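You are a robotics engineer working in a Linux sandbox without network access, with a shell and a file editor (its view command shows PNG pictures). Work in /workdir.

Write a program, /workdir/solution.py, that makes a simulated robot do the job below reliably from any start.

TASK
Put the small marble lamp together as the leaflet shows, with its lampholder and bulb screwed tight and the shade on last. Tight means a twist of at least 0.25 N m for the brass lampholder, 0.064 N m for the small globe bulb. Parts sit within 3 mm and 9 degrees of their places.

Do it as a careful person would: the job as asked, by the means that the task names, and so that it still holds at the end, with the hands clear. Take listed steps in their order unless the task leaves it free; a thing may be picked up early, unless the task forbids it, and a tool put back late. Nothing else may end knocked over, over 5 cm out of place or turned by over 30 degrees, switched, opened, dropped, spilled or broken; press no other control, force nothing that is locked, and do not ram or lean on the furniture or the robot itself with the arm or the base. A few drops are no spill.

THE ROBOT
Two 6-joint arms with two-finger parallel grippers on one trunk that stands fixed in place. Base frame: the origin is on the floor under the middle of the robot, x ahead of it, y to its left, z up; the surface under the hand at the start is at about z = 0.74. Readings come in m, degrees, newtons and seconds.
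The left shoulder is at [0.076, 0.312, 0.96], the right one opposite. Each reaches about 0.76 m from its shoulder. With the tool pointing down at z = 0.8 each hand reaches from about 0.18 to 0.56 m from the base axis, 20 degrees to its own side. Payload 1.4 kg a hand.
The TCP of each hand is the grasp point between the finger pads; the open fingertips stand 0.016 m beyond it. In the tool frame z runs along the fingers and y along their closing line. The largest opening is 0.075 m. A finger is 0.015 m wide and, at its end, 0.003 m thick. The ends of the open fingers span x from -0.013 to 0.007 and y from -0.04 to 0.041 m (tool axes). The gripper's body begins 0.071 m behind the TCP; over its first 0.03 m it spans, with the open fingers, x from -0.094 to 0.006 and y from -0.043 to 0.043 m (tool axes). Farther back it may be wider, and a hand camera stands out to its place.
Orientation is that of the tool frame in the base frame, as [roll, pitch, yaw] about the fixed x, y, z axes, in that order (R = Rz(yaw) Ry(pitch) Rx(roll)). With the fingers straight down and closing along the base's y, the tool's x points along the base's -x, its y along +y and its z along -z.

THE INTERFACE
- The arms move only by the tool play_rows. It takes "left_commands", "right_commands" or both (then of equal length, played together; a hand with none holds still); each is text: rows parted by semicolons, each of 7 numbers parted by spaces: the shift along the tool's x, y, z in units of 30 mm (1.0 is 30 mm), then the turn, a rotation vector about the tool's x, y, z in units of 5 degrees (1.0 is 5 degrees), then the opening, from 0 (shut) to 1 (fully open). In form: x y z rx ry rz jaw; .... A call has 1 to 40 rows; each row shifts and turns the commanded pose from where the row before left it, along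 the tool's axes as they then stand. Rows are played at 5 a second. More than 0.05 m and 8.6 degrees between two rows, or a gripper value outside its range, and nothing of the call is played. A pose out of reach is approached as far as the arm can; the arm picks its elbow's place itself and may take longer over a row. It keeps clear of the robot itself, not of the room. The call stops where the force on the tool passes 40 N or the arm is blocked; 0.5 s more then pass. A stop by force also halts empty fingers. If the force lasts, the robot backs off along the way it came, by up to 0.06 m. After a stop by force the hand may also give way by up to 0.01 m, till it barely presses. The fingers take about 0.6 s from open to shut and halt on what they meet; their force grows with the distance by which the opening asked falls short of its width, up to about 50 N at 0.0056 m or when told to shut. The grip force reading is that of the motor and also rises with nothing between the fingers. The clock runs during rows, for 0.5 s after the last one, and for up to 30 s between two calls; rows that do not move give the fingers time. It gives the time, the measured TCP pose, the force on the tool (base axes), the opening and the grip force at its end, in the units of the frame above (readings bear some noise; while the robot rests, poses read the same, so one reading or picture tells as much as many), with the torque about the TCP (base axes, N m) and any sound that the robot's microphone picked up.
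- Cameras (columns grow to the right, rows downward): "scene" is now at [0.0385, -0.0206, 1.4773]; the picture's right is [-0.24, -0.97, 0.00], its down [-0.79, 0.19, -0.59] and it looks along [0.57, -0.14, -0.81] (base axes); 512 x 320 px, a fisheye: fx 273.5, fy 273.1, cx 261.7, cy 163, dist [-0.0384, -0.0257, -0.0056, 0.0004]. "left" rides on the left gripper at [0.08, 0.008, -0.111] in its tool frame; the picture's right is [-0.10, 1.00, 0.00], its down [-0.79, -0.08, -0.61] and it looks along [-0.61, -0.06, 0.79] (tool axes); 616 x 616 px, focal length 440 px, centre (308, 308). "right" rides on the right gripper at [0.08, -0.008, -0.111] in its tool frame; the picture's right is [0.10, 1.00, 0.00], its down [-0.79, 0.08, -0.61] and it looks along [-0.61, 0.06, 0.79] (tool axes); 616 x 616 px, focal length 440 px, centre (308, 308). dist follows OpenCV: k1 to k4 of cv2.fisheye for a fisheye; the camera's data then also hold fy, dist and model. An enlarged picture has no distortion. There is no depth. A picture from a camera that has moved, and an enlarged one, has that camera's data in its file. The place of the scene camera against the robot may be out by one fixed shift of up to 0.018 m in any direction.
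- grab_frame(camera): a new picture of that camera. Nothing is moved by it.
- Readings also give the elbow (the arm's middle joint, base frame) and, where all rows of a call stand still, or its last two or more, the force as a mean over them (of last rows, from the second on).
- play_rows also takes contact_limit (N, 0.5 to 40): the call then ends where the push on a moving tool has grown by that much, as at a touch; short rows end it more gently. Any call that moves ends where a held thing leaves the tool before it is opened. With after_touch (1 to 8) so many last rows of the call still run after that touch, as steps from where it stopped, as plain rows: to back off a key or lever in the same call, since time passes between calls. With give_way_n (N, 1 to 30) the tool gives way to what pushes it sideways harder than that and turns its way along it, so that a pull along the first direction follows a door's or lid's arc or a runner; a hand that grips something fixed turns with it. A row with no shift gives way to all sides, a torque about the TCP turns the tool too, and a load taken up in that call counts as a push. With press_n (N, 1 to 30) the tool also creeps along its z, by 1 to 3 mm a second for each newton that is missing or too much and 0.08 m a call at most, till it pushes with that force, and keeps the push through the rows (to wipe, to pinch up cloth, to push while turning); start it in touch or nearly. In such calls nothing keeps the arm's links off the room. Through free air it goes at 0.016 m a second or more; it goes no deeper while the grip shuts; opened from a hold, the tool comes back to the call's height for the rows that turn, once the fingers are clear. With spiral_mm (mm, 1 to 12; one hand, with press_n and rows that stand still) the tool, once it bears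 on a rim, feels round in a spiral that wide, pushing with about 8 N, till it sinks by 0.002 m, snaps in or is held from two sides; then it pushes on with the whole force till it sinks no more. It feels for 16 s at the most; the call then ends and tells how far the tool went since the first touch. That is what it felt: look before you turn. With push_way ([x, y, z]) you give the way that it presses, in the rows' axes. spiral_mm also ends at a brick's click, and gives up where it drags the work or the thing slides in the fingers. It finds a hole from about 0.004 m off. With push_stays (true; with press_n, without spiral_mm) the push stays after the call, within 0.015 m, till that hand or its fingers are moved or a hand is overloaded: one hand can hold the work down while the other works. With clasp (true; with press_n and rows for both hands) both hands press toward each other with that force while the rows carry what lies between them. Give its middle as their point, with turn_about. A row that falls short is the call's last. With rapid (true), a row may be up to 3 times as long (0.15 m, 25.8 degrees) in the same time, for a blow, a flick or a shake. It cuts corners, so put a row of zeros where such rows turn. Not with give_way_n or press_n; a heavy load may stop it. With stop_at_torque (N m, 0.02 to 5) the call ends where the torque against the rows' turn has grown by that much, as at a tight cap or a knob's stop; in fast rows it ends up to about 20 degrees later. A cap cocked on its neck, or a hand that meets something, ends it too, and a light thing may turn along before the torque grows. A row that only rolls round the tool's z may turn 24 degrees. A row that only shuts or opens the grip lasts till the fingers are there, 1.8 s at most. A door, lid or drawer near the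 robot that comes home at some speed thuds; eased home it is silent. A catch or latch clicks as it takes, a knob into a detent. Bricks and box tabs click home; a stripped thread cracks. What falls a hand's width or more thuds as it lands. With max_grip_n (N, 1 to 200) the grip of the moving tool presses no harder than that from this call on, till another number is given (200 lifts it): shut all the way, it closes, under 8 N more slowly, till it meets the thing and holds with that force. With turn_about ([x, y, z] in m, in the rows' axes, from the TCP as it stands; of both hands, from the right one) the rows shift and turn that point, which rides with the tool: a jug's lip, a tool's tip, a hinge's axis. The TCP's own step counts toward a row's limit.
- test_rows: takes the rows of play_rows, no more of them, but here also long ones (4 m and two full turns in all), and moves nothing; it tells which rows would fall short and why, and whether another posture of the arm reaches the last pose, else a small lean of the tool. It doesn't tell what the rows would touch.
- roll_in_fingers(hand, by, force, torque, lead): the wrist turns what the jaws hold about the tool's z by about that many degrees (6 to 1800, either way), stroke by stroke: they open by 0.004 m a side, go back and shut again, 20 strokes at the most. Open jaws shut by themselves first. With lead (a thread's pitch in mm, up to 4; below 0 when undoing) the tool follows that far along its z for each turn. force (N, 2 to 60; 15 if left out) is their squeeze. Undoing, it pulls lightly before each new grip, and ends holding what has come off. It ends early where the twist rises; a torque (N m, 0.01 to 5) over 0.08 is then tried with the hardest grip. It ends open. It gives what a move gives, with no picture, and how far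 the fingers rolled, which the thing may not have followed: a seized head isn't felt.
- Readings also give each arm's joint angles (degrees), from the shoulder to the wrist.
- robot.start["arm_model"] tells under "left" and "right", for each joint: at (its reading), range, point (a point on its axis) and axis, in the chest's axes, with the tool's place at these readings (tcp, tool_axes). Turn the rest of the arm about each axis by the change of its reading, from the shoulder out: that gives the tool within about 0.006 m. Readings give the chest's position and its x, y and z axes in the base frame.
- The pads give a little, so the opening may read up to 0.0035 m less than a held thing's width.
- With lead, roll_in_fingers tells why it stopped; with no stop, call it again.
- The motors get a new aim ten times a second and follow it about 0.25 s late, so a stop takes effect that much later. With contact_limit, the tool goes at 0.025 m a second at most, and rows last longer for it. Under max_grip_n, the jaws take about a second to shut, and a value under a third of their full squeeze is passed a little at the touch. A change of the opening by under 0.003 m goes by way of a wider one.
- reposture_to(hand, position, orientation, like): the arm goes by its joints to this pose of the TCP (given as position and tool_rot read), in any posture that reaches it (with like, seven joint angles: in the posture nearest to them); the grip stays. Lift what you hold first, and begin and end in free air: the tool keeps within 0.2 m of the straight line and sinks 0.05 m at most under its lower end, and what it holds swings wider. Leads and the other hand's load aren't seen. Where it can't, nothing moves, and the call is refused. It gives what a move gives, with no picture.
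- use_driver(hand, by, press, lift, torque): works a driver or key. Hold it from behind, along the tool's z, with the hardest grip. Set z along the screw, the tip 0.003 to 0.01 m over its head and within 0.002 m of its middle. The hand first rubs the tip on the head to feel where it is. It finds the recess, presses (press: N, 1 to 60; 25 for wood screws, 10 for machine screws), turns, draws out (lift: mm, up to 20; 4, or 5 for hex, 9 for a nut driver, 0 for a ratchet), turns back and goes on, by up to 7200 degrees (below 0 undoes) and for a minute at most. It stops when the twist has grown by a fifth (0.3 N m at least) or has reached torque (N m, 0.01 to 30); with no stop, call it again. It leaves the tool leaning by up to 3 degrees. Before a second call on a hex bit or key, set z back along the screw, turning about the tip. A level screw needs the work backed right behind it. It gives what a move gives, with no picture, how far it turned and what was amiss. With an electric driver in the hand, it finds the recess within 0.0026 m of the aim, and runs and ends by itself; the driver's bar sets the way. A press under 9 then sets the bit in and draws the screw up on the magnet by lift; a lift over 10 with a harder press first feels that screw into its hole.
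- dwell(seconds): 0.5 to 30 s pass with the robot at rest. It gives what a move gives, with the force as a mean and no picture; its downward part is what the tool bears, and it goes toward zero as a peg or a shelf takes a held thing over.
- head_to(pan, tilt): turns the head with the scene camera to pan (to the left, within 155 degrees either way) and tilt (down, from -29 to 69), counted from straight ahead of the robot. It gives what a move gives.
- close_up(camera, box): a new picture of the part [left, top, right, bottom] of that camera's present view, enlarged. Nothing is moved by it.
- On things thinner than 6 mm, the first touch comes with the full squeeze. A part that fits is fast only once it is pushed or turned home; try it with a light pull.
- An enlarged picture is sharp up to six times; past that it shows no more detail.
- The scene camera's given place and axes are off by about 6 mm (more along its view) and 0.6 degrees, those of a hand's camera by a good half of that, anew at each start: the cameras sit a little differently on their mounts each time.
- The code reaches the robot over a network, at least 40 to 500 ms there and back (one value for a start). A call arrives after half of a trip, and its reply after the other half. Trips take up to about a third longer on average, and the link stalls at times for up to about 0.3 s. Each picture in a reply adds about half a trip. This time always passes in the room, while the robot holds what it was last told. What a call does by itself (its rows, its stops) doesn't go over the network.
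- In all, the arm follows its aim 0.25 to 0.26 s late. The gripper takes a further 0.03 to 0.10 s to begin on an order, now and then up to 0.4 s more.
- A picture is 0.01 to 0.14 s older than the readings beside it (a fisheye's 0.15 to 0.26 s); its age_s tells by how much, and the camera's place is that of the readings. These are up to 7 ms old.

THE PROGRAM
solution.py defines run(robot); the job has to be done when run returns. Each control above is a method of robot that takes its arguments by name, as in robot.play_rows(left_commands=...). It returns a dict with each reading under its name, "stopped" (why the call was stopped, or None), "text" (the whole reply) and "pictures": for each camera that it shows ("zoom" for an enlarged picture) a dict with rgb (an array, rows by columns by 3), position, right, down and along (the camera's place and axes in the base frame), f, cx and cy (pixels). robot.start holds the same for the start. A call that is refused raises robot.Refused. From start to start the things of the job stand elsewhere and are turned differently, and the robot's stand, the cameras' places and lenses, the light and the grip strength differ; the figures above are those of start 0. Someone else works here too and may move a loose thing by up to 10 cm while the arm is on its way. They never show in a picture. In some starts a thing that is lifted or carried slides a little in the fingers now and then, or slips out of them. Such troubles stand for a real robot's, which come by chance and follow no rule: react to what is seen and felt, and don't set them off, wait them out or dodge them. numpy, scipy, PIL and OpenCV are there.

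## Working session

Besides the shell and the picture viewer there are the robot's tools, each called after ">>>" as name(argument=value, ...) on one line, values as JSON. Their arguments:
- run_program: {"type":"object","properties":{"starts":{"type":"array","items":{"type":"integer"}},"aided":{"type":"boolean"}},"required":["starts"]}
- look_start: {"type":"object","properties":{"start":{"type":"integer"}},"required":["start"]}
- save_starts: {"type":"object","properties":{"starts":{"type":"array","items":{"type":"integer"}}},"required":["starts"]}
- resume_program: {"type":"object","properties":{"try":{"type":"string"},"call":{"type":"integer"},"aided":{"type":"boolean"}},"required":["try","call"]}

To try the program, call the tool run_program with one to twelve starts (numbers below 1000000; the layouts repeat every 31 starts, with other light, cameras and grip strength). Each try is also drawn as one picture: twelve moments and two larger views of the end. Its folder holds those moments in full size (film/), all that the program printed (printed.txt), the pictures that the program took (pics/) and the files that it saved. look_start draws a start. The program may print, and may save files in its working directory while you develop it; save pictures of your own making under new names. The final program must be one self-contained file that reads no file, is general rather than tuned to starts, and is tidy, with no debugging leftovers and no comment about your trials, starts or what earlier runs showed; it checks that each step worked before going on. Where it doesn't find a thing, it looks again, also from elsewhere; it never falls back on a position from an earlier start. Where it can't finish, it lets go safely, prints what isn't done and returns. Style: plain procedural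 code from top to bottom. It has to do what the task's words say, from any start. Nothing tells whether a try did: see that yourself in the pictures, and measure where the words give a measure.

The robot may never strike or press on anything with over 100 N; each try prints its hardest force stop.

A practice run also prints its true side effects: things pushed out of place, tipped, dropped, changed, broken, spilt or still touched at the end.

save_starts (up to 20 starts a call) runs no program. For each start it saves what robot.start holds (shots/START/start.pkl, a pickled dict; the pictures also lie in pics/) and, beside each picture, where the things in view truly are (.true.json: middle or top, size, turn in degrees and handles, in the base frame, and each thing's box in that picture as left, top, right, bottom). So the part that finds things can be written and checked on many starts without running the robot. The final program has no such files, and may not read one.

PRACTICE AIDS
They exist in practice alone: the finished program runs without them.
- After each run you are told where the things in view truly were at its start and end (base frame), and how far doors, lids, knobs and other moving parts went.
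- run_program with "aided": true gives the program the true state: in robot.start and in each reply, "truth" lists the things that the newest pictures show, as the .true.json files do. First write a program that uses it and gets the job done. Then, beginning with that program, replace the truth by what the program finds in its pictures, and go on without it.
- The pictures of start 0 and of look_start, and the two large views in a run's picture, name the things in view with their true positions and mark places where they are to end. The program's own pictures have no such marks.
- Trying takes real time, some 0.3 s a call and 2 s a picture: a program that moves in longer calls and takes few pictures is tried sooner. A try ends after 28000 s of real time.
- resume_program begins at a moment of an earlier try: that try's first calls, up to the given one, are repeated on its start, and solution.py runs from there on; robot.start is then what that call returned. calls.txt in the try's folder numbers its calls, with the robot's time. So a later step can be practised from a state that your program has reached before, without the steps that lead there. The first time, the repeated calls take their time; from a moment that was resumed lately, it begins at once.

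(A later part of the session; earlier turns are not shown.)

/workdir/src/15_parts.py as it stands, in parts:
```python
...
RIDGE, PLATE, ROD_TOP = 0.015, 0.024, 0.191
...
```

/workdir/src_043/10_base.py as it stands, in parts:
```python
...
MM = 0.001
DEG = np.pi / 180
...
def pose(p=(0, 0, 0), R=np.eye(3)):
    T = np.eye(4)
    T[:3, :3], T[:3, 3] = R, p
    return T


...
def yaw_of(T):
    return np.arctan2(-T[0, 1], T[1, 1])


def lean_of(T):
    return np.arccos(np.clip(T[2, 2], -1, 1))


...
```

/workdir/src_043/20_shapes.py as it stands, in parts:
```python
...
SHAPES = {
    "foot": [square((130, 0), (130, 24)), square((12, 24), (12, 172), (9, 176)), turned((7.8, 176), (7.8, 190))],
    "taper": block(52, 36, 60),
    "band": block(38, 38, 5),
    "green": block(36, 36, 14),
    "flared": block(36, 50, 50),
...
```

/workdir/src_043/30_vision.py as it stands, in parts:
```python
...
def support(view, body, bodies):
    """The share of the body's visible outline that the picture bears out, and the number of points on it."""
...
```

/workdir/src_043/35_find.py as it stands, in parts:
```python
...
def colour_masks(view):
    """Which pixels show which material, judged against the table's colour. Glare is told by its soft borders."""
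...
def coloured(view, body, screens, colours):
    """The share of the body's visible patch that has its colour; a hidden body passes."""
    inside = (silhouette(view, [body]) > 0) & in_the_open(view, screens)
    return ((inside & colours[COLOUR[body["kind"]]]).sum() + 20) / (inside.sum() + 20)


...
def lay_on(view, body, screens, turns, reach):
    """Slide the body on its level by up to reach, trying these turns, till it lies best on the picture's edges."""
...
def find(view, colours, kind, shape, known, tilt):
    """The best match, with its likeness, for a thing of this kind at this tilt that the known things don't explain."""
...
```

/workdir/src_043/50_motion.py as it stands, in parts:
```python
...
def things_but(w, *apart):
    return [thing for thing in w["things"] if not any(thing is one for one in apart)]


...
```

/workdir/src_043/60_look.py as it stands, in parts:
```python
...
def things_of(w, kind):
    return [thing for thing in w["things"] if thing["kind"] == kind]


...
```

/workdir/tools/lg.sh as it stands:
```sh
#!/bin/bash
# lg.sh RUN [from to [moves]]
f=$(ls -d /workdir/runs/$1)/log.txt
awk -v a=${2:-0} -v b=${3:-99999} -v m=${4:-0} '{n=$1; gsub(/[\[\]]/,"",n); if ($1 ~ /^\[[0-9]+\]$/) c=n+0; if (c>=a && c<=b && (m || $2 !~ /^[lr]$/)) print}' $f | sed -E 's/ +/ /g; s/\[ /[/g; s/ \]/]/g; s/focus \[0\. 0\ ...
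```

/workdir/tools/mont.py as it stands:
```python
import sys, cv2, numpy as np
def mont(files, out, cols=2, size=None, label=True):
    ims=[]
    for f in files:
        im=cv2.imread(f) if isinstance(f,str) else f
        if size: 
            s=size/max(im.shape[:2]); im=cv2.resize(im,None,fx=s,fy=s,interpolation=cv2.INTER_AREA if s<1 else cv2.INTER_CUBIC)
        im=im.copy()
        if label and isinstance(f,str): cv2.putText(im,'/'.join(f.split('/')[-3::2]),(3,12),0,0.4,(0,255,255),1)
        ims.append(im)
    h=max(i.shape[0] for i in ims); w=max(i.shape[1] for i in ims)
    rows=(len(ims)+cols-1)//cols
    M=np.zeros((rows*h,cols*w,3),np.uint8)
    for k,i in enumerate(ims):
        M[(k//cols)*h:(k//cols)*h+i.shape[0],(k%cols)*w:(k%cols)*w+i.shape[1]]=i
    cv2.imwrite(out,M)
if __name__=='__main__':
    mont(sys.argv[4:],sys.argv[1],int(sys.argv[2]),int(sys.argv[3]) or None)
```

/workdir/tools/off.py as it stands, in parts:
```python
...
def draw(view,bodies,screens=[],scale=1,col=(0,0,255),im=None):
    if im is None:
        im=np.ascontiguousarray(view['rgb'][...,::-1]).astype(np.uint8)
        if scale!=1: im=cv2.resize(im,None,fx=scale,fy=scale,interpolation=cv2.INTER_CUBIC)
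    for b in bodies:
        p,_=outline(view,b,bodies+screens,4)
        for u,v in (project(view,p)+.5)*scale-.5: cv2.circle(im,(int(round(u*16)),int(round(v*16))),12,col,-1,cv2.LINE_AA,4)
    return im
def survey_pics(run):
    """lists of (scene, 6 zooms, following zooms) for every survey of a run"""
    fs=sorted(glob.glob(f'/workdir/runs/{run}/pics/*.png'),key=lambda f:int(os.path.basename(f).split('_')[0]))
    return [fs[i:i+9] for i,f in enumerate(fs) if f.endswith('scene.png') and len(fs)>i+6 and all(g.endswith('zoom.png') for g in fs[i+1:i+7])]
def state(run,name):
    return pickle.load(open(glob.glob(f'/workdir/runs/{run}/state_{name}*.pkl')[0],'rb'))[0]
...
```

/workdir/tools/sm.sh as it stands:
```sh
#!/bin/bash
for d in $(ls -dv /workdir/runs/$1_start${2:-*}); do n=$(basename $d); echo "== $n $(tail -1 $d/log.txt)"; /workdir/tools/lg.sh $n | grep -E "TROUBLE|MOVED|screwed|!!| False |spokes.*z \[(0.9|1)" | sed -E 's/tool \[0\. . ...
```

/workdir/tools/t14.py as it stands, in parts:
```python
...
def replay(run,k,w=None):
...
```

```bash
cd /workdir && tools/sm.sh 044 "*" 190 | grep -v spokes; ls runs/044_start156 | grep survey; ls runs/044_start168 | grep survey
```

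```text
== 044_start156 [610] real 1345 cpu 69 routes 2
[175] !! play_rows stopped in row 16 left hand: the held thing left the tool
[175] TROUBLE the left arm stopped: stopped in row 16 left hand: the held thing left the tool
[180] ** MOVED brass band [0.359 0.203 0.759] 98.0 90
[243] TROUBLE the green isnt between the fingers [take check_hold]
[246] ** MOVED green marble block [0.607 0.271 0.747] -40.0 0
[314] TROUBLE the band isnt in sight [take]
== 044_start158 [753] real 1607 cpu 51 routes 3
[26] ** MOVED small linen lampshade [0.515 -0.263 0.785] -110.0 0
[525] screwed 102 median 0.08 last [0.06 0.13 0.21 0.1 0.23 0.39 0.6 0.44]
[674] screwed 74 median 0.06 last [0.12 0.04 0.03 0.04 0.09 0.29 0.3 0.32]
[680] look right shade False [shade 0.12/189] 
[682] look right shade False [shade 0.12/193] 
[682] TROUBLE the shade isnt where it should be [take check_look]
== 044_start159 [718] real 1604 cpu 40 routes 3
[521] screwed 103 median 0.08 last [0.12 0.27 0.35 0.25 0.22 0.34 0.39 0.64]
[667] screwed 75 median 0.05 last [0.06 0.07 0.07 0.02 0.14 0.19 0.29 0.32]
== 044_start160 [714] real 1427 cpu 41 routes 3
[516] screwed 101 median 0.07 last [0.13 0.09 0.12 0.07 0.12 0.46 0.44 0.47]
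[668] screwed 74 median 0.05 last [0.04 0.04 0.05 0.06 0.1 0.2 0.21 0.31]
== 044_start161 [732] real 1374 cpu 42 routes 3
[531] screwed 104 median 0.08 last [0.14 0.14 0.25 0.23 0.2 0.37 0.57 0.48]
[679] screwed 74 median 0.06 last [0.03 0.09 0.07 0.07 0.1 0.16 0.26 0.35]
== 044_start162 [758] real 1447 cpu 40 routes 3
[559] screwed 115 median 0.08 last [0.21 0.21 0.39 0.25 0.14 0.28 0.61 0.68]
[709] screwed 76 median 0.07 last [0.09 0.08 0.19 0.16 0.19 0.17 0.23 0.29]
== 044_start163 [870] real 1786 cpu 49 routes 2
[433] TROUBLE the holder doesnt go down [slide_on]
[666] screwed 119 median 0.08 last [0.42 0.35 0.44 0.31 0.6 0.37 0.42 0.44]
[817] screwed 74 median 0.04 last [0.03 0.04 0.03 0.01 0.03 0.03 0.38 0.4]
== 044_start164 [760] real 1454 cpu 45 routes 4
[546] screwed 103 median 0.07 last [0.19 0.1 0.14 0.29 0.33 0.37 0.44 0.51]
[699] screwed 75 median 0.05 last [0.03 0.05 0.05 0.1 0.17 0.13 0.38 0.35]
== 044_start165 [779] real 1505 cpu 45 routes 3
[62] ** MOVED tall marble taper [0.351 0.12 0.77] -15.0 0
[563] screwed 104 median 0.07 last [0.33 0.25 0.47 0.19 0.39 0.37 0.44 0.65]
[712] screwed 75 median 0.05 last [-0.01 0.04 0.05 0.09 0.15 0.11 0.34 0.31]
== 044_start166 [755] real 1655 cpu 41 routes 3
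[226] ** MOVED green marble block [0.53 -0.047 0.747] -179.0 0
[226] look left green False [green 0.09/127] 
[228] TROUBLE the green isnt where it should be [take check_look]
[548] screwed 101 median 0.07 last [0.06 0.06 0.16 0.27 0.13 0.37 0.66 0.64]
[703] screwed 76 median 0.05 last [0.03 0.07 0.15 0.14 0.1 0.22 0.26 0.41]
== 044_start168 [605] real 1388 cpu 76 routes 3
[140] !! play_rows stopped in row 11 left hand: the held thing left the tool
[140] TROUBLE the left arm stopped: stopped in row 11 left hand: the held thing left the tool
[145] ** MOVED green marble block [0.317 0.096 0.747] 6.0 0
[305] !! play_rows stopped in row 10 left hand: the held thing left the tool
[305] TROUBLE the left arm stopped: stopped in row 10 left hand: the held thing left the tool
[310] ** MOVED brass band [0.579 0.316 0.751] -90.0 26
[332] look left band False [band 0.22/124] 
[334] look left band False [band 0.31/124] 
[336] look left band False [band 0.31/124] tool [-0. 0. -0. 0. 0. 0.] 
[336] TROUBLE the band isnt where it should be [take check_look]
[359] TROUBLE the band isnt in sight [take]
[397] look left band False [band 0.45/130] 
[399] look left band False [band 0.44/130] 
[401] TROUBLE the band isnt where it should be [take check_look]
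[424] TROUBLE the band isnt in sight [take]
[554] look left band False [band 0.27/123] tool [-0. 0. 0. 0. 0. 0.] focus [-0. 0. 0. 0.] TRUE yaw -90.0 tilt 26 z [0.74 0.761] 
[556] look left band False [band 0.29/123] tool [-0. 0. 0. 0. 0. 0.] focus [-0. 0. 0. 0.] TRUE yaw -90.0 tilt 26 z [0.74 0.761] 
[558] look left band False [band 0.28/123] 
[558] TROUBLE the band isnt where it should be [take check_look]
[581] TROUBLE the band isnt in sight [take]
== 044_start169 [790] real 1752 cpu 60 routes 4
[129] ** MOVED green marble block [0.476 0.331 0.747] -34.0 0
[129] look left green False [green 0.03/132] tool [-0. 0. 0. 0. 0. 0.] 
[131] look left green False [green 0.02/131] tool [-0. 0. 0. 0. 0. 0.] 
[131] TROUBLE the green isnt where it should be [take check_look]
[396] ** MOVED brass lampholder [0.31 0.038 0.759] 131.0 0
[593] screwed 105 median 0.08 last [0.15 0.22 0.51 0.24 0.41 0.37 0.48 0.67]
[743] screwed 74 median 0.06 last [-0.01 0.04 0.07 0.05 0.14 0.27 0.25 0.29]
o0013_survey.jpg
o0188_survey.jpg
o0254_survey.jpg
o0324_survey.jpg
o0347_survey.jpg
o0370_survey.jpg
o0407_survey.jpg
o0430_survey.jpg
o0453_survey.jpg
o0490_survey.jpg
o0513_survey.jpg
o0536_survey.jpg
o0573_survey.jpg
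o0596_survey.jpg
o0012_survey.jpg
o0153_survey.jpg
o0318_survey.jpg
o0346_survey.jpg
o0369_survey.jpg
o0411_survey.jpg
o0434_survey.jpg
o0457_survey.jpg
o0494_survey.jpg
o0517_survey.jpg
o0540_survey.jpg
o0568_survey.jpg
o0591_survey.jpg
```

```bash
cd /workdir && for s in 158 159 160 161 162 164 165; do echo == $s; grep "CURVE holder" runs/044_start$s/log.txt | awk '{printf "%s/%s:%s,%s  ", $5,$7,$9,$11} END {print ""}';  grep "CURVE bulb" runs/044_start$s/log.txt | awk '{printf "%s/%s:%s,%s  ", $5,$7,$9,$11} END {print ""}'; done
```

```text
== 158
45.8/-112.0:-0.05,0.18  30.7/-127.0:0.0,0.08  16.2/-141.0:0.06,0.28  1.2/-156.0:0.13,0.31  76.6/-170.0:0.21,0.37  73.9/-173.0:0.1,0.37  59.3/172.0:0.23,0.5  56.5/170.0:0.39,0.53  53.5/167.0:0.6,0.53  51.1/164.0:0.44,0.71  
32.6/-86.0:0.04,0.16  17.7/-101.0:0.09,0.19  2.7/-116.0:0.29,0.2  90.4/-117.0:0.3,0.33  88.0/-117.0:0.32,0.45  
== 159
45.6/113.0:0.12,0.14  30.7/98.0:0.08,0.26  15.4/83.0:0.12,0.15  1.1/69.0:0.12,0.44  76.6/55.0:0.27,0.38  73.9/52.0:0.35,0.48  71.0/49.0:0.25,0.53  67.8/46.0:0.22,0.45  65.4/44.0:0.34,0.66  62.4/41.0:0.39,0.66  59.6/38.0:0.64,0.79  
29.5/18.0:0.07,0.09  14.3/2.0:0.02,0.06  -0.3/-12.0:0.14,0.12  87.7/-13.0:0.19,0.32  85.1/-13.0:0.29,0.42  82.7/-13.0:0.32,0.62  
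== 160
45.7/-111.0:0.08,0.14  30.2/-127.0:0.13,-0.02  15.7/-141.0:0.09,0.24  0.4/-157.0:0.12,0.11  76.3/-171.0:0.07,0.41  61.6/175.0:0.12,0.38  46.5/160.0:0.46,0.36  43.8/157.0:0.44,0.44  41.0/154.0:0.47,0.5  
28.1/178.0:0.06,0.15  13.2/163.0:0.1,0.23  -1.2/151.0:0.2,0.39  85.7/151.0:0.21,0.26  83.4/150.0:0.31,0.54  
== 161
76.3/54.0:0.08,0.22  61.1/39.0:0.08,0.12  46.4/24.0:0.09,0.25  30.9/9.0:0.14,0.1  16.6/-6.0:0.14,0.33  1.5/-21.0:0.14,0.33  76.8/-35.0:0.25,0.36  73.8/-38.0:0.23,0.32  71.0/-41.0:0.2,0.43  68.5/-44.0:0.37,0.62  65.6/-47.0:0.57,0.6  62.2/-50.0:0.48,0.49  
28.6/0.0:0.07,0.15  13.8/-14.0:0.1,0.23  -1.4/-30.0:0.16,0.19  86.4/-31.0:0.26,0.33  83.9/-31.0:0.35,0.43  
== 162
59.7/-168.0:0.05,0.17  44.5/177.0:0.1,0.16  29.6/162.0:0.13,0.19  14.4/146.0:0.1,0.17  -0.9/131.0:0.08,0.16  74.3/121.0:0.08,0.02  59.8/107.0:0.1,0.14  44.3/92.0:0.12,0.16  29.6/77.0:0.1,0.21  14.7/62.0:0.18,0.28  11.5/59.0:0.1,0.23  -0.7/47.0:0.11,0.2  75.2/33.0:0.19,0.26  72.7/31.0:0.4,0.42  70.1/28.0:0.17,0.57  67.0/26.0:0.21,0.5  63.8/25.0:0.21,0.43  61.0/24.0:0.39,0.45  57.9/23.0:0.25,0.44  54.2/23.0:0.14,0.26  39.8/18.0:0.28,0.49  37.4/16.0:0.61,0.69  34.3/13.0:0.68,0.67  
30.1/-14.0:0.08,0.19  14.9/-29.0:0.19,0.2  12.1/-32.0:0.16,0.25  8.9/-35.0:0.19,0.22  6.0/-38.0:0.17,0.24  2.9/-41.0:0.23,0.2  0.6/-42.0:0.29,0.41  
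== 164
46.4/115.0:0.05,0.16  30.8/99.0:-0.01,0.03  16.3/85.0:0.08,0.28  1.3/70.0:0.19,0.23  88.4/67.0:0.1,0.16  74.0/52.0:0.14,0.28  59.9/38.0:0.29,0.52  56.8/35.0:0.33,0.53  54.4/33.0:0.37,0.7  51.5/30.0:0.44,0.7  48.6/27.0:0.51,0.7  
30.1/-11.0:0.05,0.16  15.2/-26.0:0.1,0.19  0.2/-41.0:0.17,0.22  87.0/-43.0:0.13,0.19  73.4/-44.0:0.38,0.5  70.5/-44.0:0.35,0.53  
== 165
45.9/68.0:0.06,0.25  30.7/53.0:0.07,0.18  15.6/38.0:0.1,0.13  0.8/23.0:0.13,0.25  76.4/9.0:0.33,0.34  74.2/7.0:0.25,0.59  71.0/4.0:0.47,0.45  68.6/2.0:0.19,0.68  65.7/-1.0:0.39,0.69  62.8/-4.0:0.37,0.74  59.5/-7.0:0.44,0.62  57.0/-10.0:0.65,0.74  
30.1/50.0:0.05,0.07  15.4/36.0:0.09,0.22  0.8/21.0:0.15,0.33  87.6/19.0:0.11,0.09  74.3/17.0:0.34,0.53  71.3/17.0:0.31,0.53  
```

```bash
cd /workdir && ls runs/044_start168 | sed -n 1,200p | grep -E "o03[0-9][0-9]|state_3" ; tools/lg.sh 044_start168 300 425 | cut -c1-200 | grep -vE "^\[[0-9]+\] +(leaflet|foot|shade|holder|ring|flared|bulb)" | head -70; python3 tools/mont.py v/a.png 2 616 runs/044_start168/o0332_look.jpg runs/044_start168/o0397_look.jpg
```

```text
o0318_survey.jpg
o0332_look.jpg
o0334_look.jpg
o0336_look.jpg
o0346_survey.jpg
o0369_survey.jpg
o0397_look.jpg
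o0399_look.jpg
state_305_trouble.pkl
state_318_5.pkl
state_31_0.pkl
state_336_trouble.pkl
state_346_5.pkl
state_359_trouble.pkl
state_382_5.pkl
[305] !! play_rows stopped in row 10 left hand: the held thing left the tool; the commanded pose is now the measured one stopped in row 10 left hand: the held thing left the tool; the commanded pose i
[305] TROUBLE the left arm stopped: stopped in row 10 left hand: the held thing left the tool; the commanded pose is now the measured one [assemble fit_part line_up travel move]
[310] ** MOVED brass band [0.579 0.316 0.751] -90.0 26
[318] spokes 4.1 -> 4.1 TRUE yaw -86.0 tilt 0 z [0.74 0.83] diff [-1.5 -0.4 0.]
[318] survey [8. 5.1 -4.6 0.1 -0.1 -0.]
[318] tray [539. 246. 740.] yaw 0.1 lean 0.0 0.50 
[318] ==== step 5 band
[332] look left band False [band 0.22/124] tool [0. 0. 0. 0. 0. 0.] 
[334] look left band False [band 0.31/124] tool [0. 0. 0. 0. 0. 0.] 
[336] look left band False [band 0.31/124] tool [-0. 0. -0. 0. 0. 0.] 
[336] TROUBLE the band isnt where it should be [assemble fit_part take check_look]
[346] spokes 4.1 -> 4.1 TRUE yaw -86.0 tilt 0 z [0.74 0.83] diff [-1.5 -0.4 0.]
[346] survey [8. 5.1 -4.6 0.1 -0.1 -0.]
[346] tray [539. 246. 740.] yaw 0.1 lean 0.0 0.50 
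[346] ==== step 5 band
[359] TROUBLE the band isnt in sight [assemble fit_part take]
[369] spokes 4.1 -> 4.1 TRUE yaw -86.0 tilt 0 z [0.74 0.83] diff [-1.5 -0.4 0.]
[369] survey [8. 5.1 -4.6 0.1 -0.1 -0.]
[369] tray [539. 246. 740.] yaw 0.1 lean 0.0 0.50 
[382] ==== step 5 band
[397] look left band False [band 0.45/130] tool [0. -0. 0. 0. 0. 0.] focus [-0. 0. 0. 0.] TRUE yaw -90.0 tilt 26 z [0.74 0.761] diff [-37.9 -4.1 6.5]
[399] look left band False [band 0.44/130] tool [0. -0. 0. 0. 0. 0.] focus [-0. 0. 0. 0.] TRUE yaw -90.0 tilt 26 z [0.74 0.761] diff [-37.9 -4.1 6.5]
[401] look left band False [band 0.44/130] tool [0. 0. 0. 0. 0. 0.] focus [-0. 0. 0. 0.] TRUE yaw -90.0 tilt 26 z [0.74 0.761] diff [-37.9 -4.1 6.5]
[401] TROUBLE the band isnt where it should be [assemble fit_part take check_look]
[411] spokes 4.1 -> 4.1 TRUE yaw -86.0 tilt 0 z [0.74 0.83] diff [-1.5 -0.4 0.]
[411] survey [8. 5.1 -4.6 0.1 -0.1 -0.]
[411] tray [539. 246. 740.] yaw 0.1 lean 0.0 0.50 
[411] ==== step 5 band
[424] TROUBLE the band isnt in sight [assemble fit_part take]
```

View /workdir/runs/044_start168/o0318_survey.jpg

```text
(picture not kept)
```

View /workdir/v/a.png

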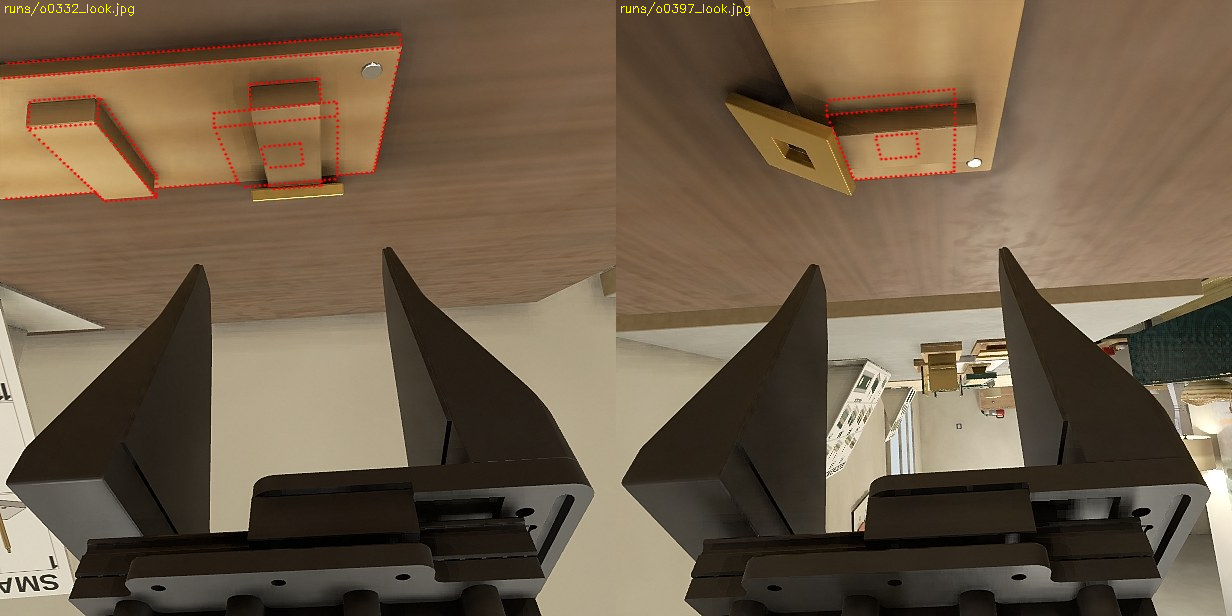

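View /workdir/runs/044_start156/o0324_survey.jpg

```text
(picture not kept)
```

```bash
cd /workdir/tools && cat t14.py t46.py t40.py | head -120; cat ../src/x9.py
```

```text
exec(open('off.py').read())
import time; ims=[]
def replay(run,k,w=None):
    fs=survey_pics(run)[k]; it=iter(fs+[fs[-1]]*3)
    class R:
        def close_up(s,**k): return {'pictures':{'zoom':loadpic(next(it))}}
        def grab_frame(s,**k): return {'pictures':{'scene':loadpic(next(it))}}
    if w is None:
        w=state(run,'*_0'); w.update(things=[],scene=np.eye(4),tried=[],lamp={'shape':SHAPES['foot']})
        for h in HANDS: w[h].update(calibrated=False,read=pose([0.17,0.56*SIDE[h],0.98],tool_axes(50*DEG*SIDE[h],20*DEG)))
    w['robot']=R(); w['troubles']=[]
    global table_view
    TV=globals().setdefault('TV0',table_view)
    def table_view(w): w['tv']=TV(w); return w['tv']
    t=time.time();survey(w)
    print(run,f'{time.time()-t:.0f}s',len(w['things']),' '.join(f"{t['kind'][:3]}{t.get('likeness',0):.2f}" for t in w['things'] if t['kind']!='band'))
    return w
if __name__=='__main__' and len(sys.argv)>1:
    for d in sorted(glob.glob(f'../runs/{sys.argv[1]}_start*')):
        w=replay(os.path.basename(d),0); ims.append(cv2.resize(draw(w["tv"],w["things"]),None,fx=.4,fy=.4,interpolation=cv2.INTER_AREA))
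    ims+=[ims[0]*0]*(-len(ims)%3); cv2.imwrite("../v/a.png",np.vstack([np.hstack(ims[i:i+3]) for i in range(0,len(ims),3)]))
exec(open('t14.py').read().split("if __name__")[0])
def fmt(T): return f"{(T[:3,3]/MM).round(1)} yaw {yaw_of(T)/DEG:.1f} lean {lean_of(T)/DEG:.1f}"
U=[DEG,MM,MM,DEG,DEG]
def show(w,kind):
    for p in things_of(w,kind):
        c,arm,g=best_grasp(w,p,p['T']); print(kind,fmt(p['T']),round(c,1),arm['name'],(stance_of(arm['name'],p['T']@g)/U).round(),'yaw',yaw_of(p['T']@g)/DEG)
w=replay('040_start71',0); print(middle_of(w['lamp']))
w=state('040_start76','318_7'); show(w,'holder')
w=replay('040_start76',-1,dict(state('040_start76','508_7'),things=[t for t in state('040_start76','508_7')['things'] if t['kind']!='holder'])); show(w,'holder'); ims.append(draw(w['tv'],w['things'])[420:,700:1200])
w=state('040_start77','274_5'); w['things']=[t for t in w['things'] if t['kind']!='band']; w=replay('040_start77',1,w); show(w,'band'); ims.append(draw(w['tv'],w['things'])[200:500,300:800])
cv2.imwrite('../v/a.png',cv2.resize(np.hstack(ims),None,fx=1.5,fy=1.5))
exec(open('t14.py').read().split("if __name__")[0])
import re,io,contextlib
for d in sorted(glob.glob('../runs/04[01]_start*'))[int(sys.argv[1])::2]:
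    run=os.path.basename(d)
    m=re.search(r'look \w+ foot True.*TRUE \[(.*?)\]',open(d+'/log.txt').read())
    with contextlib.redirect_stdout(io.StringIO()): w=replay(run,0)
    print(run,len(w['things']),((middle_of(w['lamp'])-eval(m[1]))/MM).round(1))

DROP = {"rng": None, "plan": None}
@hook("slide_on")
def _(f, w, arm, yaw):
    log("LINED UP", arm["hold"]["tilt"], truth_of(arm["held"])); lift(w, arm, 0.015); raise KeyError
def drop(w):
    arm = next((w[h] for h in HANDS if w[h]["held"]), None) or take(w); rng = DROP["rng"]
    for _ in range(200):
        a, r = rng.uniform(-np.pi, np.pi), rng.uniform(0.03, 0.22)
        s = stance_of(arm["name"], true_pose(arm)); T = pose(w["lamp"]["T"][:3, 3] + [r * np.cos(a), r * np.sin(a), 0.28 - 0.7 * r], true_pose(arm)[:3, :3])
        if joint_room(arm, T) > 10 * DEG and T[0, 3] > 0.27:
            try: route(w, arm, T); break
            except RuntimeError: pass
    travel(w, arm, T); log("DROP", arm["held"]["kind"], fmt(arm["held"]["T"]), f"r {r:.2f}")
    set_jaw(w, arm, 0.07); set_jaw(w, arm, 0)
def run(robot):
    w = new_world(Spy(robot)); DROP["rng"] = rng = np.random.default_rng(int(robot.start["left_position"][0] * 1e4))
    try:
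        back_off(w); survey(w)
        for hand in HANDS[::-1]:
            park(w, w[OTHER[hand]]); calibrate(w, w[hand])
        for step in rng.permutation([0, 0, 6, 6, 7, 7, 8, 8, 2, 1])[:6]:
            w["done"], w["tried"], w["troubles"] = int(step), [], []
            if ORDER[step] in DROP.setdefault("lost", []): continue
            try: drop(w)
            except RuntimeError as e: log("NO DROP", e); back_off(w); survey(w); empty_hands(w); continue
            w["troubles"] = [w["done"]]
            try:
                while len(w["troubles"]) < 4: attempt(w, assemble)
                print("LOST", ORDER[step]); log("LOST", ORDER[step]); DROP["lost"].append(ORDER[step]); attempt(w, back_off)
            except KeyError: print("ok", ORDER[step])
            attempt(w, empty_hands); attempt(w, back_off); survey(w)
    except Exception:
        log(traceback.format_exc()); print(traceback.format_exc()[-900:])
def missing(w, kind):
    return (EXTRAS + ORDER).count(kind) - len(things_of(w, kind))
```

```bash
cd /workdir/tools && cat off.py; cat > t47.py <<'E'
exec(open('t14.py').read().split("if __name__")[0])
import io,contextlib
FB=find_bands
def find_bands(w,view,colours):
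    out=[]
    for tray in things_of(w,'tray'):
        for k,y in enumerate((-0.07,0,0.07)):
            band = {"kind": "band", "shape": SHAPES["band"], "T": tray["T"] @ pose([0, y, RIDGE])}
            others=[t for t in w['things'] if t['kind']!='band']
            lay_on(view, band, others, [-2 * DEG, 0, 2 * DEG], 0.004)
            out.append(f"c{coloured(view, band, [], colours):.2f} b{support(view, band, [])[0]:.2f} r{support(view,dict(tray,shape=tray['shape'][k+1:k+2]),[])[0]:.2f}")
    print(RUN,' | '.join(out),file=sys.stderr); raise KeyError
for d in sorted(glob.glob('../runs/04[34]_start*'))[int(sys.argv[1])::2]:
    run=os.path.basename(d); n=len(survey_pics(run))
    for k in sorted({0,n-1}):
        RUN=(run,k)
        try: replay(run,k)
        except (KeyError,RuntimeError) as e:
            if isinstance(e,RuntimeError): print(RUN,e)
E
(python3 t47.py 0 > /tmp/a0 2>&1 & python3 t47.py 1 > /tmp/a1 2>&1; wait); cat /tmp/a0 /tmp/a1
```

```text
import json,glob,pickle,sys,os
import numpy as np, cv2
np.set_printoptions(precision=4,suppress=True,linewidth=200)
for _f in sorted(glob.glob('/workdir/src/[1-8]*.py')): exec(compile(open(_f).read(),_f,'exec'))
from mont import mont
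def loadpic(path):
    path=path.replace('.png','')
    P=json.load(open(path+'.json'));P['rgb']=cv2.imread(path+'.png')[...,::-1]
    return P
KIND={'tall marble taper':'taper','brass band':'band','green marble block':'green','flared marble block':'flared','small linen lampshade':'shade','brass lampholder':'holder','small globe bulb':'bulb','marble lamp foot':'foot'}
def truth_bodies(things):
    out={}
    for t in things:
        if t['name'] in KIND:
            k=KIND[t['name']]
            out[(k,tuple(t['centre']))]={'kind':k,'shape':SHAPES[k],'T':upright([*t['centre'][:2],t['foot_top_z'][0]],t['yaw']*DEG)}
    return list(out.values())
def draw(view,bodies,screens=[],scale=1,col=(0,0,255),im=None):
    if im is None:
        im=np.ascontiguousarray(view['rgb'][...,::-1]).astype(np.uint8)
        if scale!=1: im=cv2.resize(im,None,fx=scale,fy=scale,interpolation=cv2.INTER_CUBIC)
    for b in bodies:
        p,_=outline(view,b,bodies+screens,4)
        for u,v in (project(view,p)+.5)*scale-.5: cv2.circle(im,(int(round(u*16)),int(round(v*16))),12,col,-1,cv2.LINE_AA,4)
    return im
def survey_pics(run):
    """lists of (scene, 6 zooms, following zooms) for every survey of a run"""
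    fs=sorted(glob.glob(f'/workdir/runs/{run}/pics/*.png'),key=lambda f:int(os.path.basename(f).split('_')[0]))
    return [fs[i:i+9] for i,f in enumerate(fs) if f.endswith('scene.png') and len(fs)>i+6 and all(g.endswith('zoom.png') for g in fs[i+1:i+7])]
def state(run,name):
    return pickle.load(open(glob.glob(f'/workdir/runs/{run}/state_{name}*.pkl')[0],'rb'))[0]
U6=np.repeat([MM,DEG],3)
('043_start125', 0) c0.89 b0.75 r0.27 | c0.92 b0.74 r0.29 | c0.91 b0.69 r0.26
('043_start125', 1) c0.01 b0.26 r0.77 | c0.91 b0.67 r0.28 | c0.01 b0.41 r0.73
('043_start130', 0) c0.89 b0.88 r0.27 | c0.89 b0.86 r0.29 | c0.91 b0.76 r0.29
('043_start130', 1) c0.01 b0.34 r0.79 | c0.01 b0.39 r0.84 | c0.91 b0.76 r0.29
('043_start132', 0) c0.92 b0.86 r0.25 | c0.88 b0.50 r0.27 | c0.92 b0.68 r0.25
('043_start135', 0) c0.90 b0.79 r0.29 | c0.89 b0.79 r0.24 | c0.92 b0.73 r0.26
('043_start135', 1) c0.90 b0.79 r0.27 | c0.01 b0.34 r0.82 | c0.91 b0.73 r0.26
('043_start138', 0) c0.88 b0.88 r0.28 | c0.89 b0.82 r0.23 | c0.89 b0.69 r0.30
('043_start155', 0) c0.91 b0.79 r0.27 | c0.91 b0.72 r0.23 | c0.92 b0.75 r0.29
('043_start155', 1) c0.93 b0.72 r0.23 | c0.91 b0.72 r0.23 | c0.91 b0.74 r0.29
('044_start156', 0) c0.91 b0.71 r0.26 | c0.91 b0.76 r0.28 | c0.91 b0.75 r0.30
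('044_start156', 13) c0.02 b0.28 r0.77 | c0.04 b0.25 r0.81 | c0.01 b0.39 r0.86
('044_start159', 0) c0.84 b0.87 r0.28 | c0.90 b0.80 r0.30 | c0.90 b0.70 r0.23
('044_start161', 0) c0.88 b0.84 r0.31 | c0.88 b0.90 r0.27 | c0.90 b0.79 r0.27
('044_start163', 0) c0.86 b0.55 r0.23 | c0.87 b0.50 r0.26 | c0.91 b0.73 r0.28
('044_start163', 1) c0.02 b0.34 r0.71 | c0.04 b0.30 r0.74 | c0.01 b0.40 r0.84
('044_start165', 0) c0.90 b0.74 r0.29 | c0.92 b0.69 r0.27 | c0.89 b0.71 r0.29
('044_start168', 0) c0.86 b0.62 r0.23 | c0.91 b0.75 r0.30 | c0.91 b0.71 r0.25
('044_start168', 12) c0.01 b0.32 r0.77 | c0.01 b0.32 r0.79 | c0.10 b0.44 r0.79
('043_start129', 0) c0.91 b0.84 r0.25 | c0.90 b0.82 r0.25 | c0.92 b0.75 r0.31
('043_start131', 0) c0.92 b0.80 r0.30 | c0.90 b0.69 r0.40 | c0.92 b0.75 r0.30
('043_start131', 2) c0.02 b0.39 r0.74 | c0.92 b0.78 r0.19 | c0.01 b0.40 r0.74
('043_start133', 0) c0.90 b0.80 r0.27 | c0.92 b0.68 r0.30 | c0.91 b0.70 r0.27
('043_start136', 0) c0.90 b0.88 r0.27 | c0.90 b0.82 r0.31 | c0.92 b0.78 r0.29
('043_start136', 1) c0.91 b0.88 r0.27 | c0.01 b0.36 r0.89 | c0.01 b0.29 r0.88
('043_start139', 0) c0.90 b0.83 r0.26 | c0.91 b0.74 r0.30 | c0.91 b0.70 r0.38
('043_start139', 1) c0.90 b0.83 r0.28 | c0.91 b0.72 r0.30 | c0.01 b0.39 r0.88
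('043_start157', 0) c0.89 b0.73 r0.28 | c0.91 b0.67 r0.29 | c0.89 b0.70 r0.31
('044_start158', 0) c0.90 b0.86 r0.29 | c0.90 b0.83 r0.33 | c0.89 b0.73 r0.30
('044_start158', 1) c0.01 b0.33 r0.69 | c0.02 b0.33 r0.83 | c0.01 b0.28 r0.85
('044_start160', 0) c0.91 b0.88 r0.29 | c0.90 b0.83 r0.31 | c0.92 b0.76 r0.29
('044_start162', 0) c0.86 b0.55 r0.23 | c0.89 b0.58 r0.30 | c0.90 b0.78 r0.30
('044_start164', 0) c0.90 b0.80 r0.26 | c0.90 b0.71 r0.33 | c0.91 b0.71 r0.30
('044_start166', 0) c0.88 b0.82 r0.25 | c0.91 b0.84 r0.24 | c0.92 b0.72 r0.27
('044_start166', 1) c0.89 b0.84 r0.25 | c0.01 b0.39 r0.80 | c0.01 b0.30 r0.88
('044_start169', 0) c0.90 b0.88 r0.46 | c0.89 b0.86 r0.28 | c0.90 b0.75 r0.30
('044_start169', 1) c0.90 b0.86 r0.26 | c0.89 b0.88 r0.24 | c0.01 b0.40 r0.89
```

```bash
cd /workdir/tools && cat > t48.py <<'E'
exec(open('t14.py').read().split("if __name__")[0])
def fmt(T): return f"{(T[:3,3]/MM).round(1)} yaw {yaw_of(T)/DEG:.1f} lean {lean_of(T)/DEG:.1f}"
for run,k,st,box_ in (('044_start168',2,'318_5',(330,190)),('044_start156',3,'324_5',(400,370))):
    w=replay(run,k,state(run,st)); v=w['tv']; c=colour_masks(v)
    for known in (w['things'],things_but(w,*things_of(w,'tray'))):
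        for tilt in (0,25,90):
            t=find(v,c,'band',SHAPES['band'],known,tilt); print(tilt,t['likeness'],'T' in t and fmt(t['T']),'T' in t and support(v,t,known))
    x,y=box_; im=draw(v,[]); m=im.copy(); m[c['brass']]=(255,0,255); m2=im.copy(); m2[c['yellow']]=(255,255,0)
    ims.append(np.hstack([i[y:y+160,x:x+220] for i in (im,m,m2)]))
cv2.imwrite('../v/a.png',cv2.resize(np.vstack(ims),None,fx=2,fy=2))
E
python3 t48.py
```

```text
044_start168 2s 8 lea0.63 foo0.69 sha0.78 tra0.50 hol0.92 rin0.70 bul0.63 fla0.53
0 0.2935618616458846 [579.6 321.5 740. ] yaw -15.6 lean 0.0 (0.4324324429035187, 37)
25 0.5430941032518407 [576.2 316.5 748. ] yaw 0.7 lean 25.0 (0.7021276354789734, 47)
90 0.12461567454867893 [554.2 309.7 759. ] yaw 27.9 lean 90.0 (0.37005162239074707, 34)
0 0.18897875064990194 [589.5 319.5 740. ] yaw -7.8 lean 0.0 (0.34286800026893616, 53)
25 0.5310136581982038 [576.3 316.6 748. ] yaw 0.6 lean 25.0 (0.6808510422706604, 47)
90 0.06829672512553987 [ 547.8 -293.8  759. ] yaw -29.9 lean 90.0 (0.27493250370025635, 37)
044_start156 1s 8 lea0.78 foo0.54 sha0.59 tra0.50 hol0.79 rin0.62 bul0.85 fla0.58
0 0.04933445386214852 [ 629.3 -301.5  740. ] yaw 23.0 lean 0.0 (0.4320222735404968, 32)
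25 0.07903741047221378 [ 647.5 -277.6  748. ] yaw 38.6 lean 25.0 (0.4583333432674408, 48)
90 0.35813184461408765 [358.1 206.5 759. ] yaw -81.0 lean 90.0 (0.7755101919174194, 49)
0 0.04933445386214852 [ 629.3 -301.5  740. ] yaw 23.0 lean 0.0 (0.4320222735404968, 32)
25 0.07903741047221378 [ 647.5 -277.6  748. ] yaw 38.6 lean 25.0 (0.4583333432674408, 48)
90 0.35813184461408765 [358.1 206.5 759. ] yaw -81.0 lean 90.0 (0.7755101919174194, 49)
```

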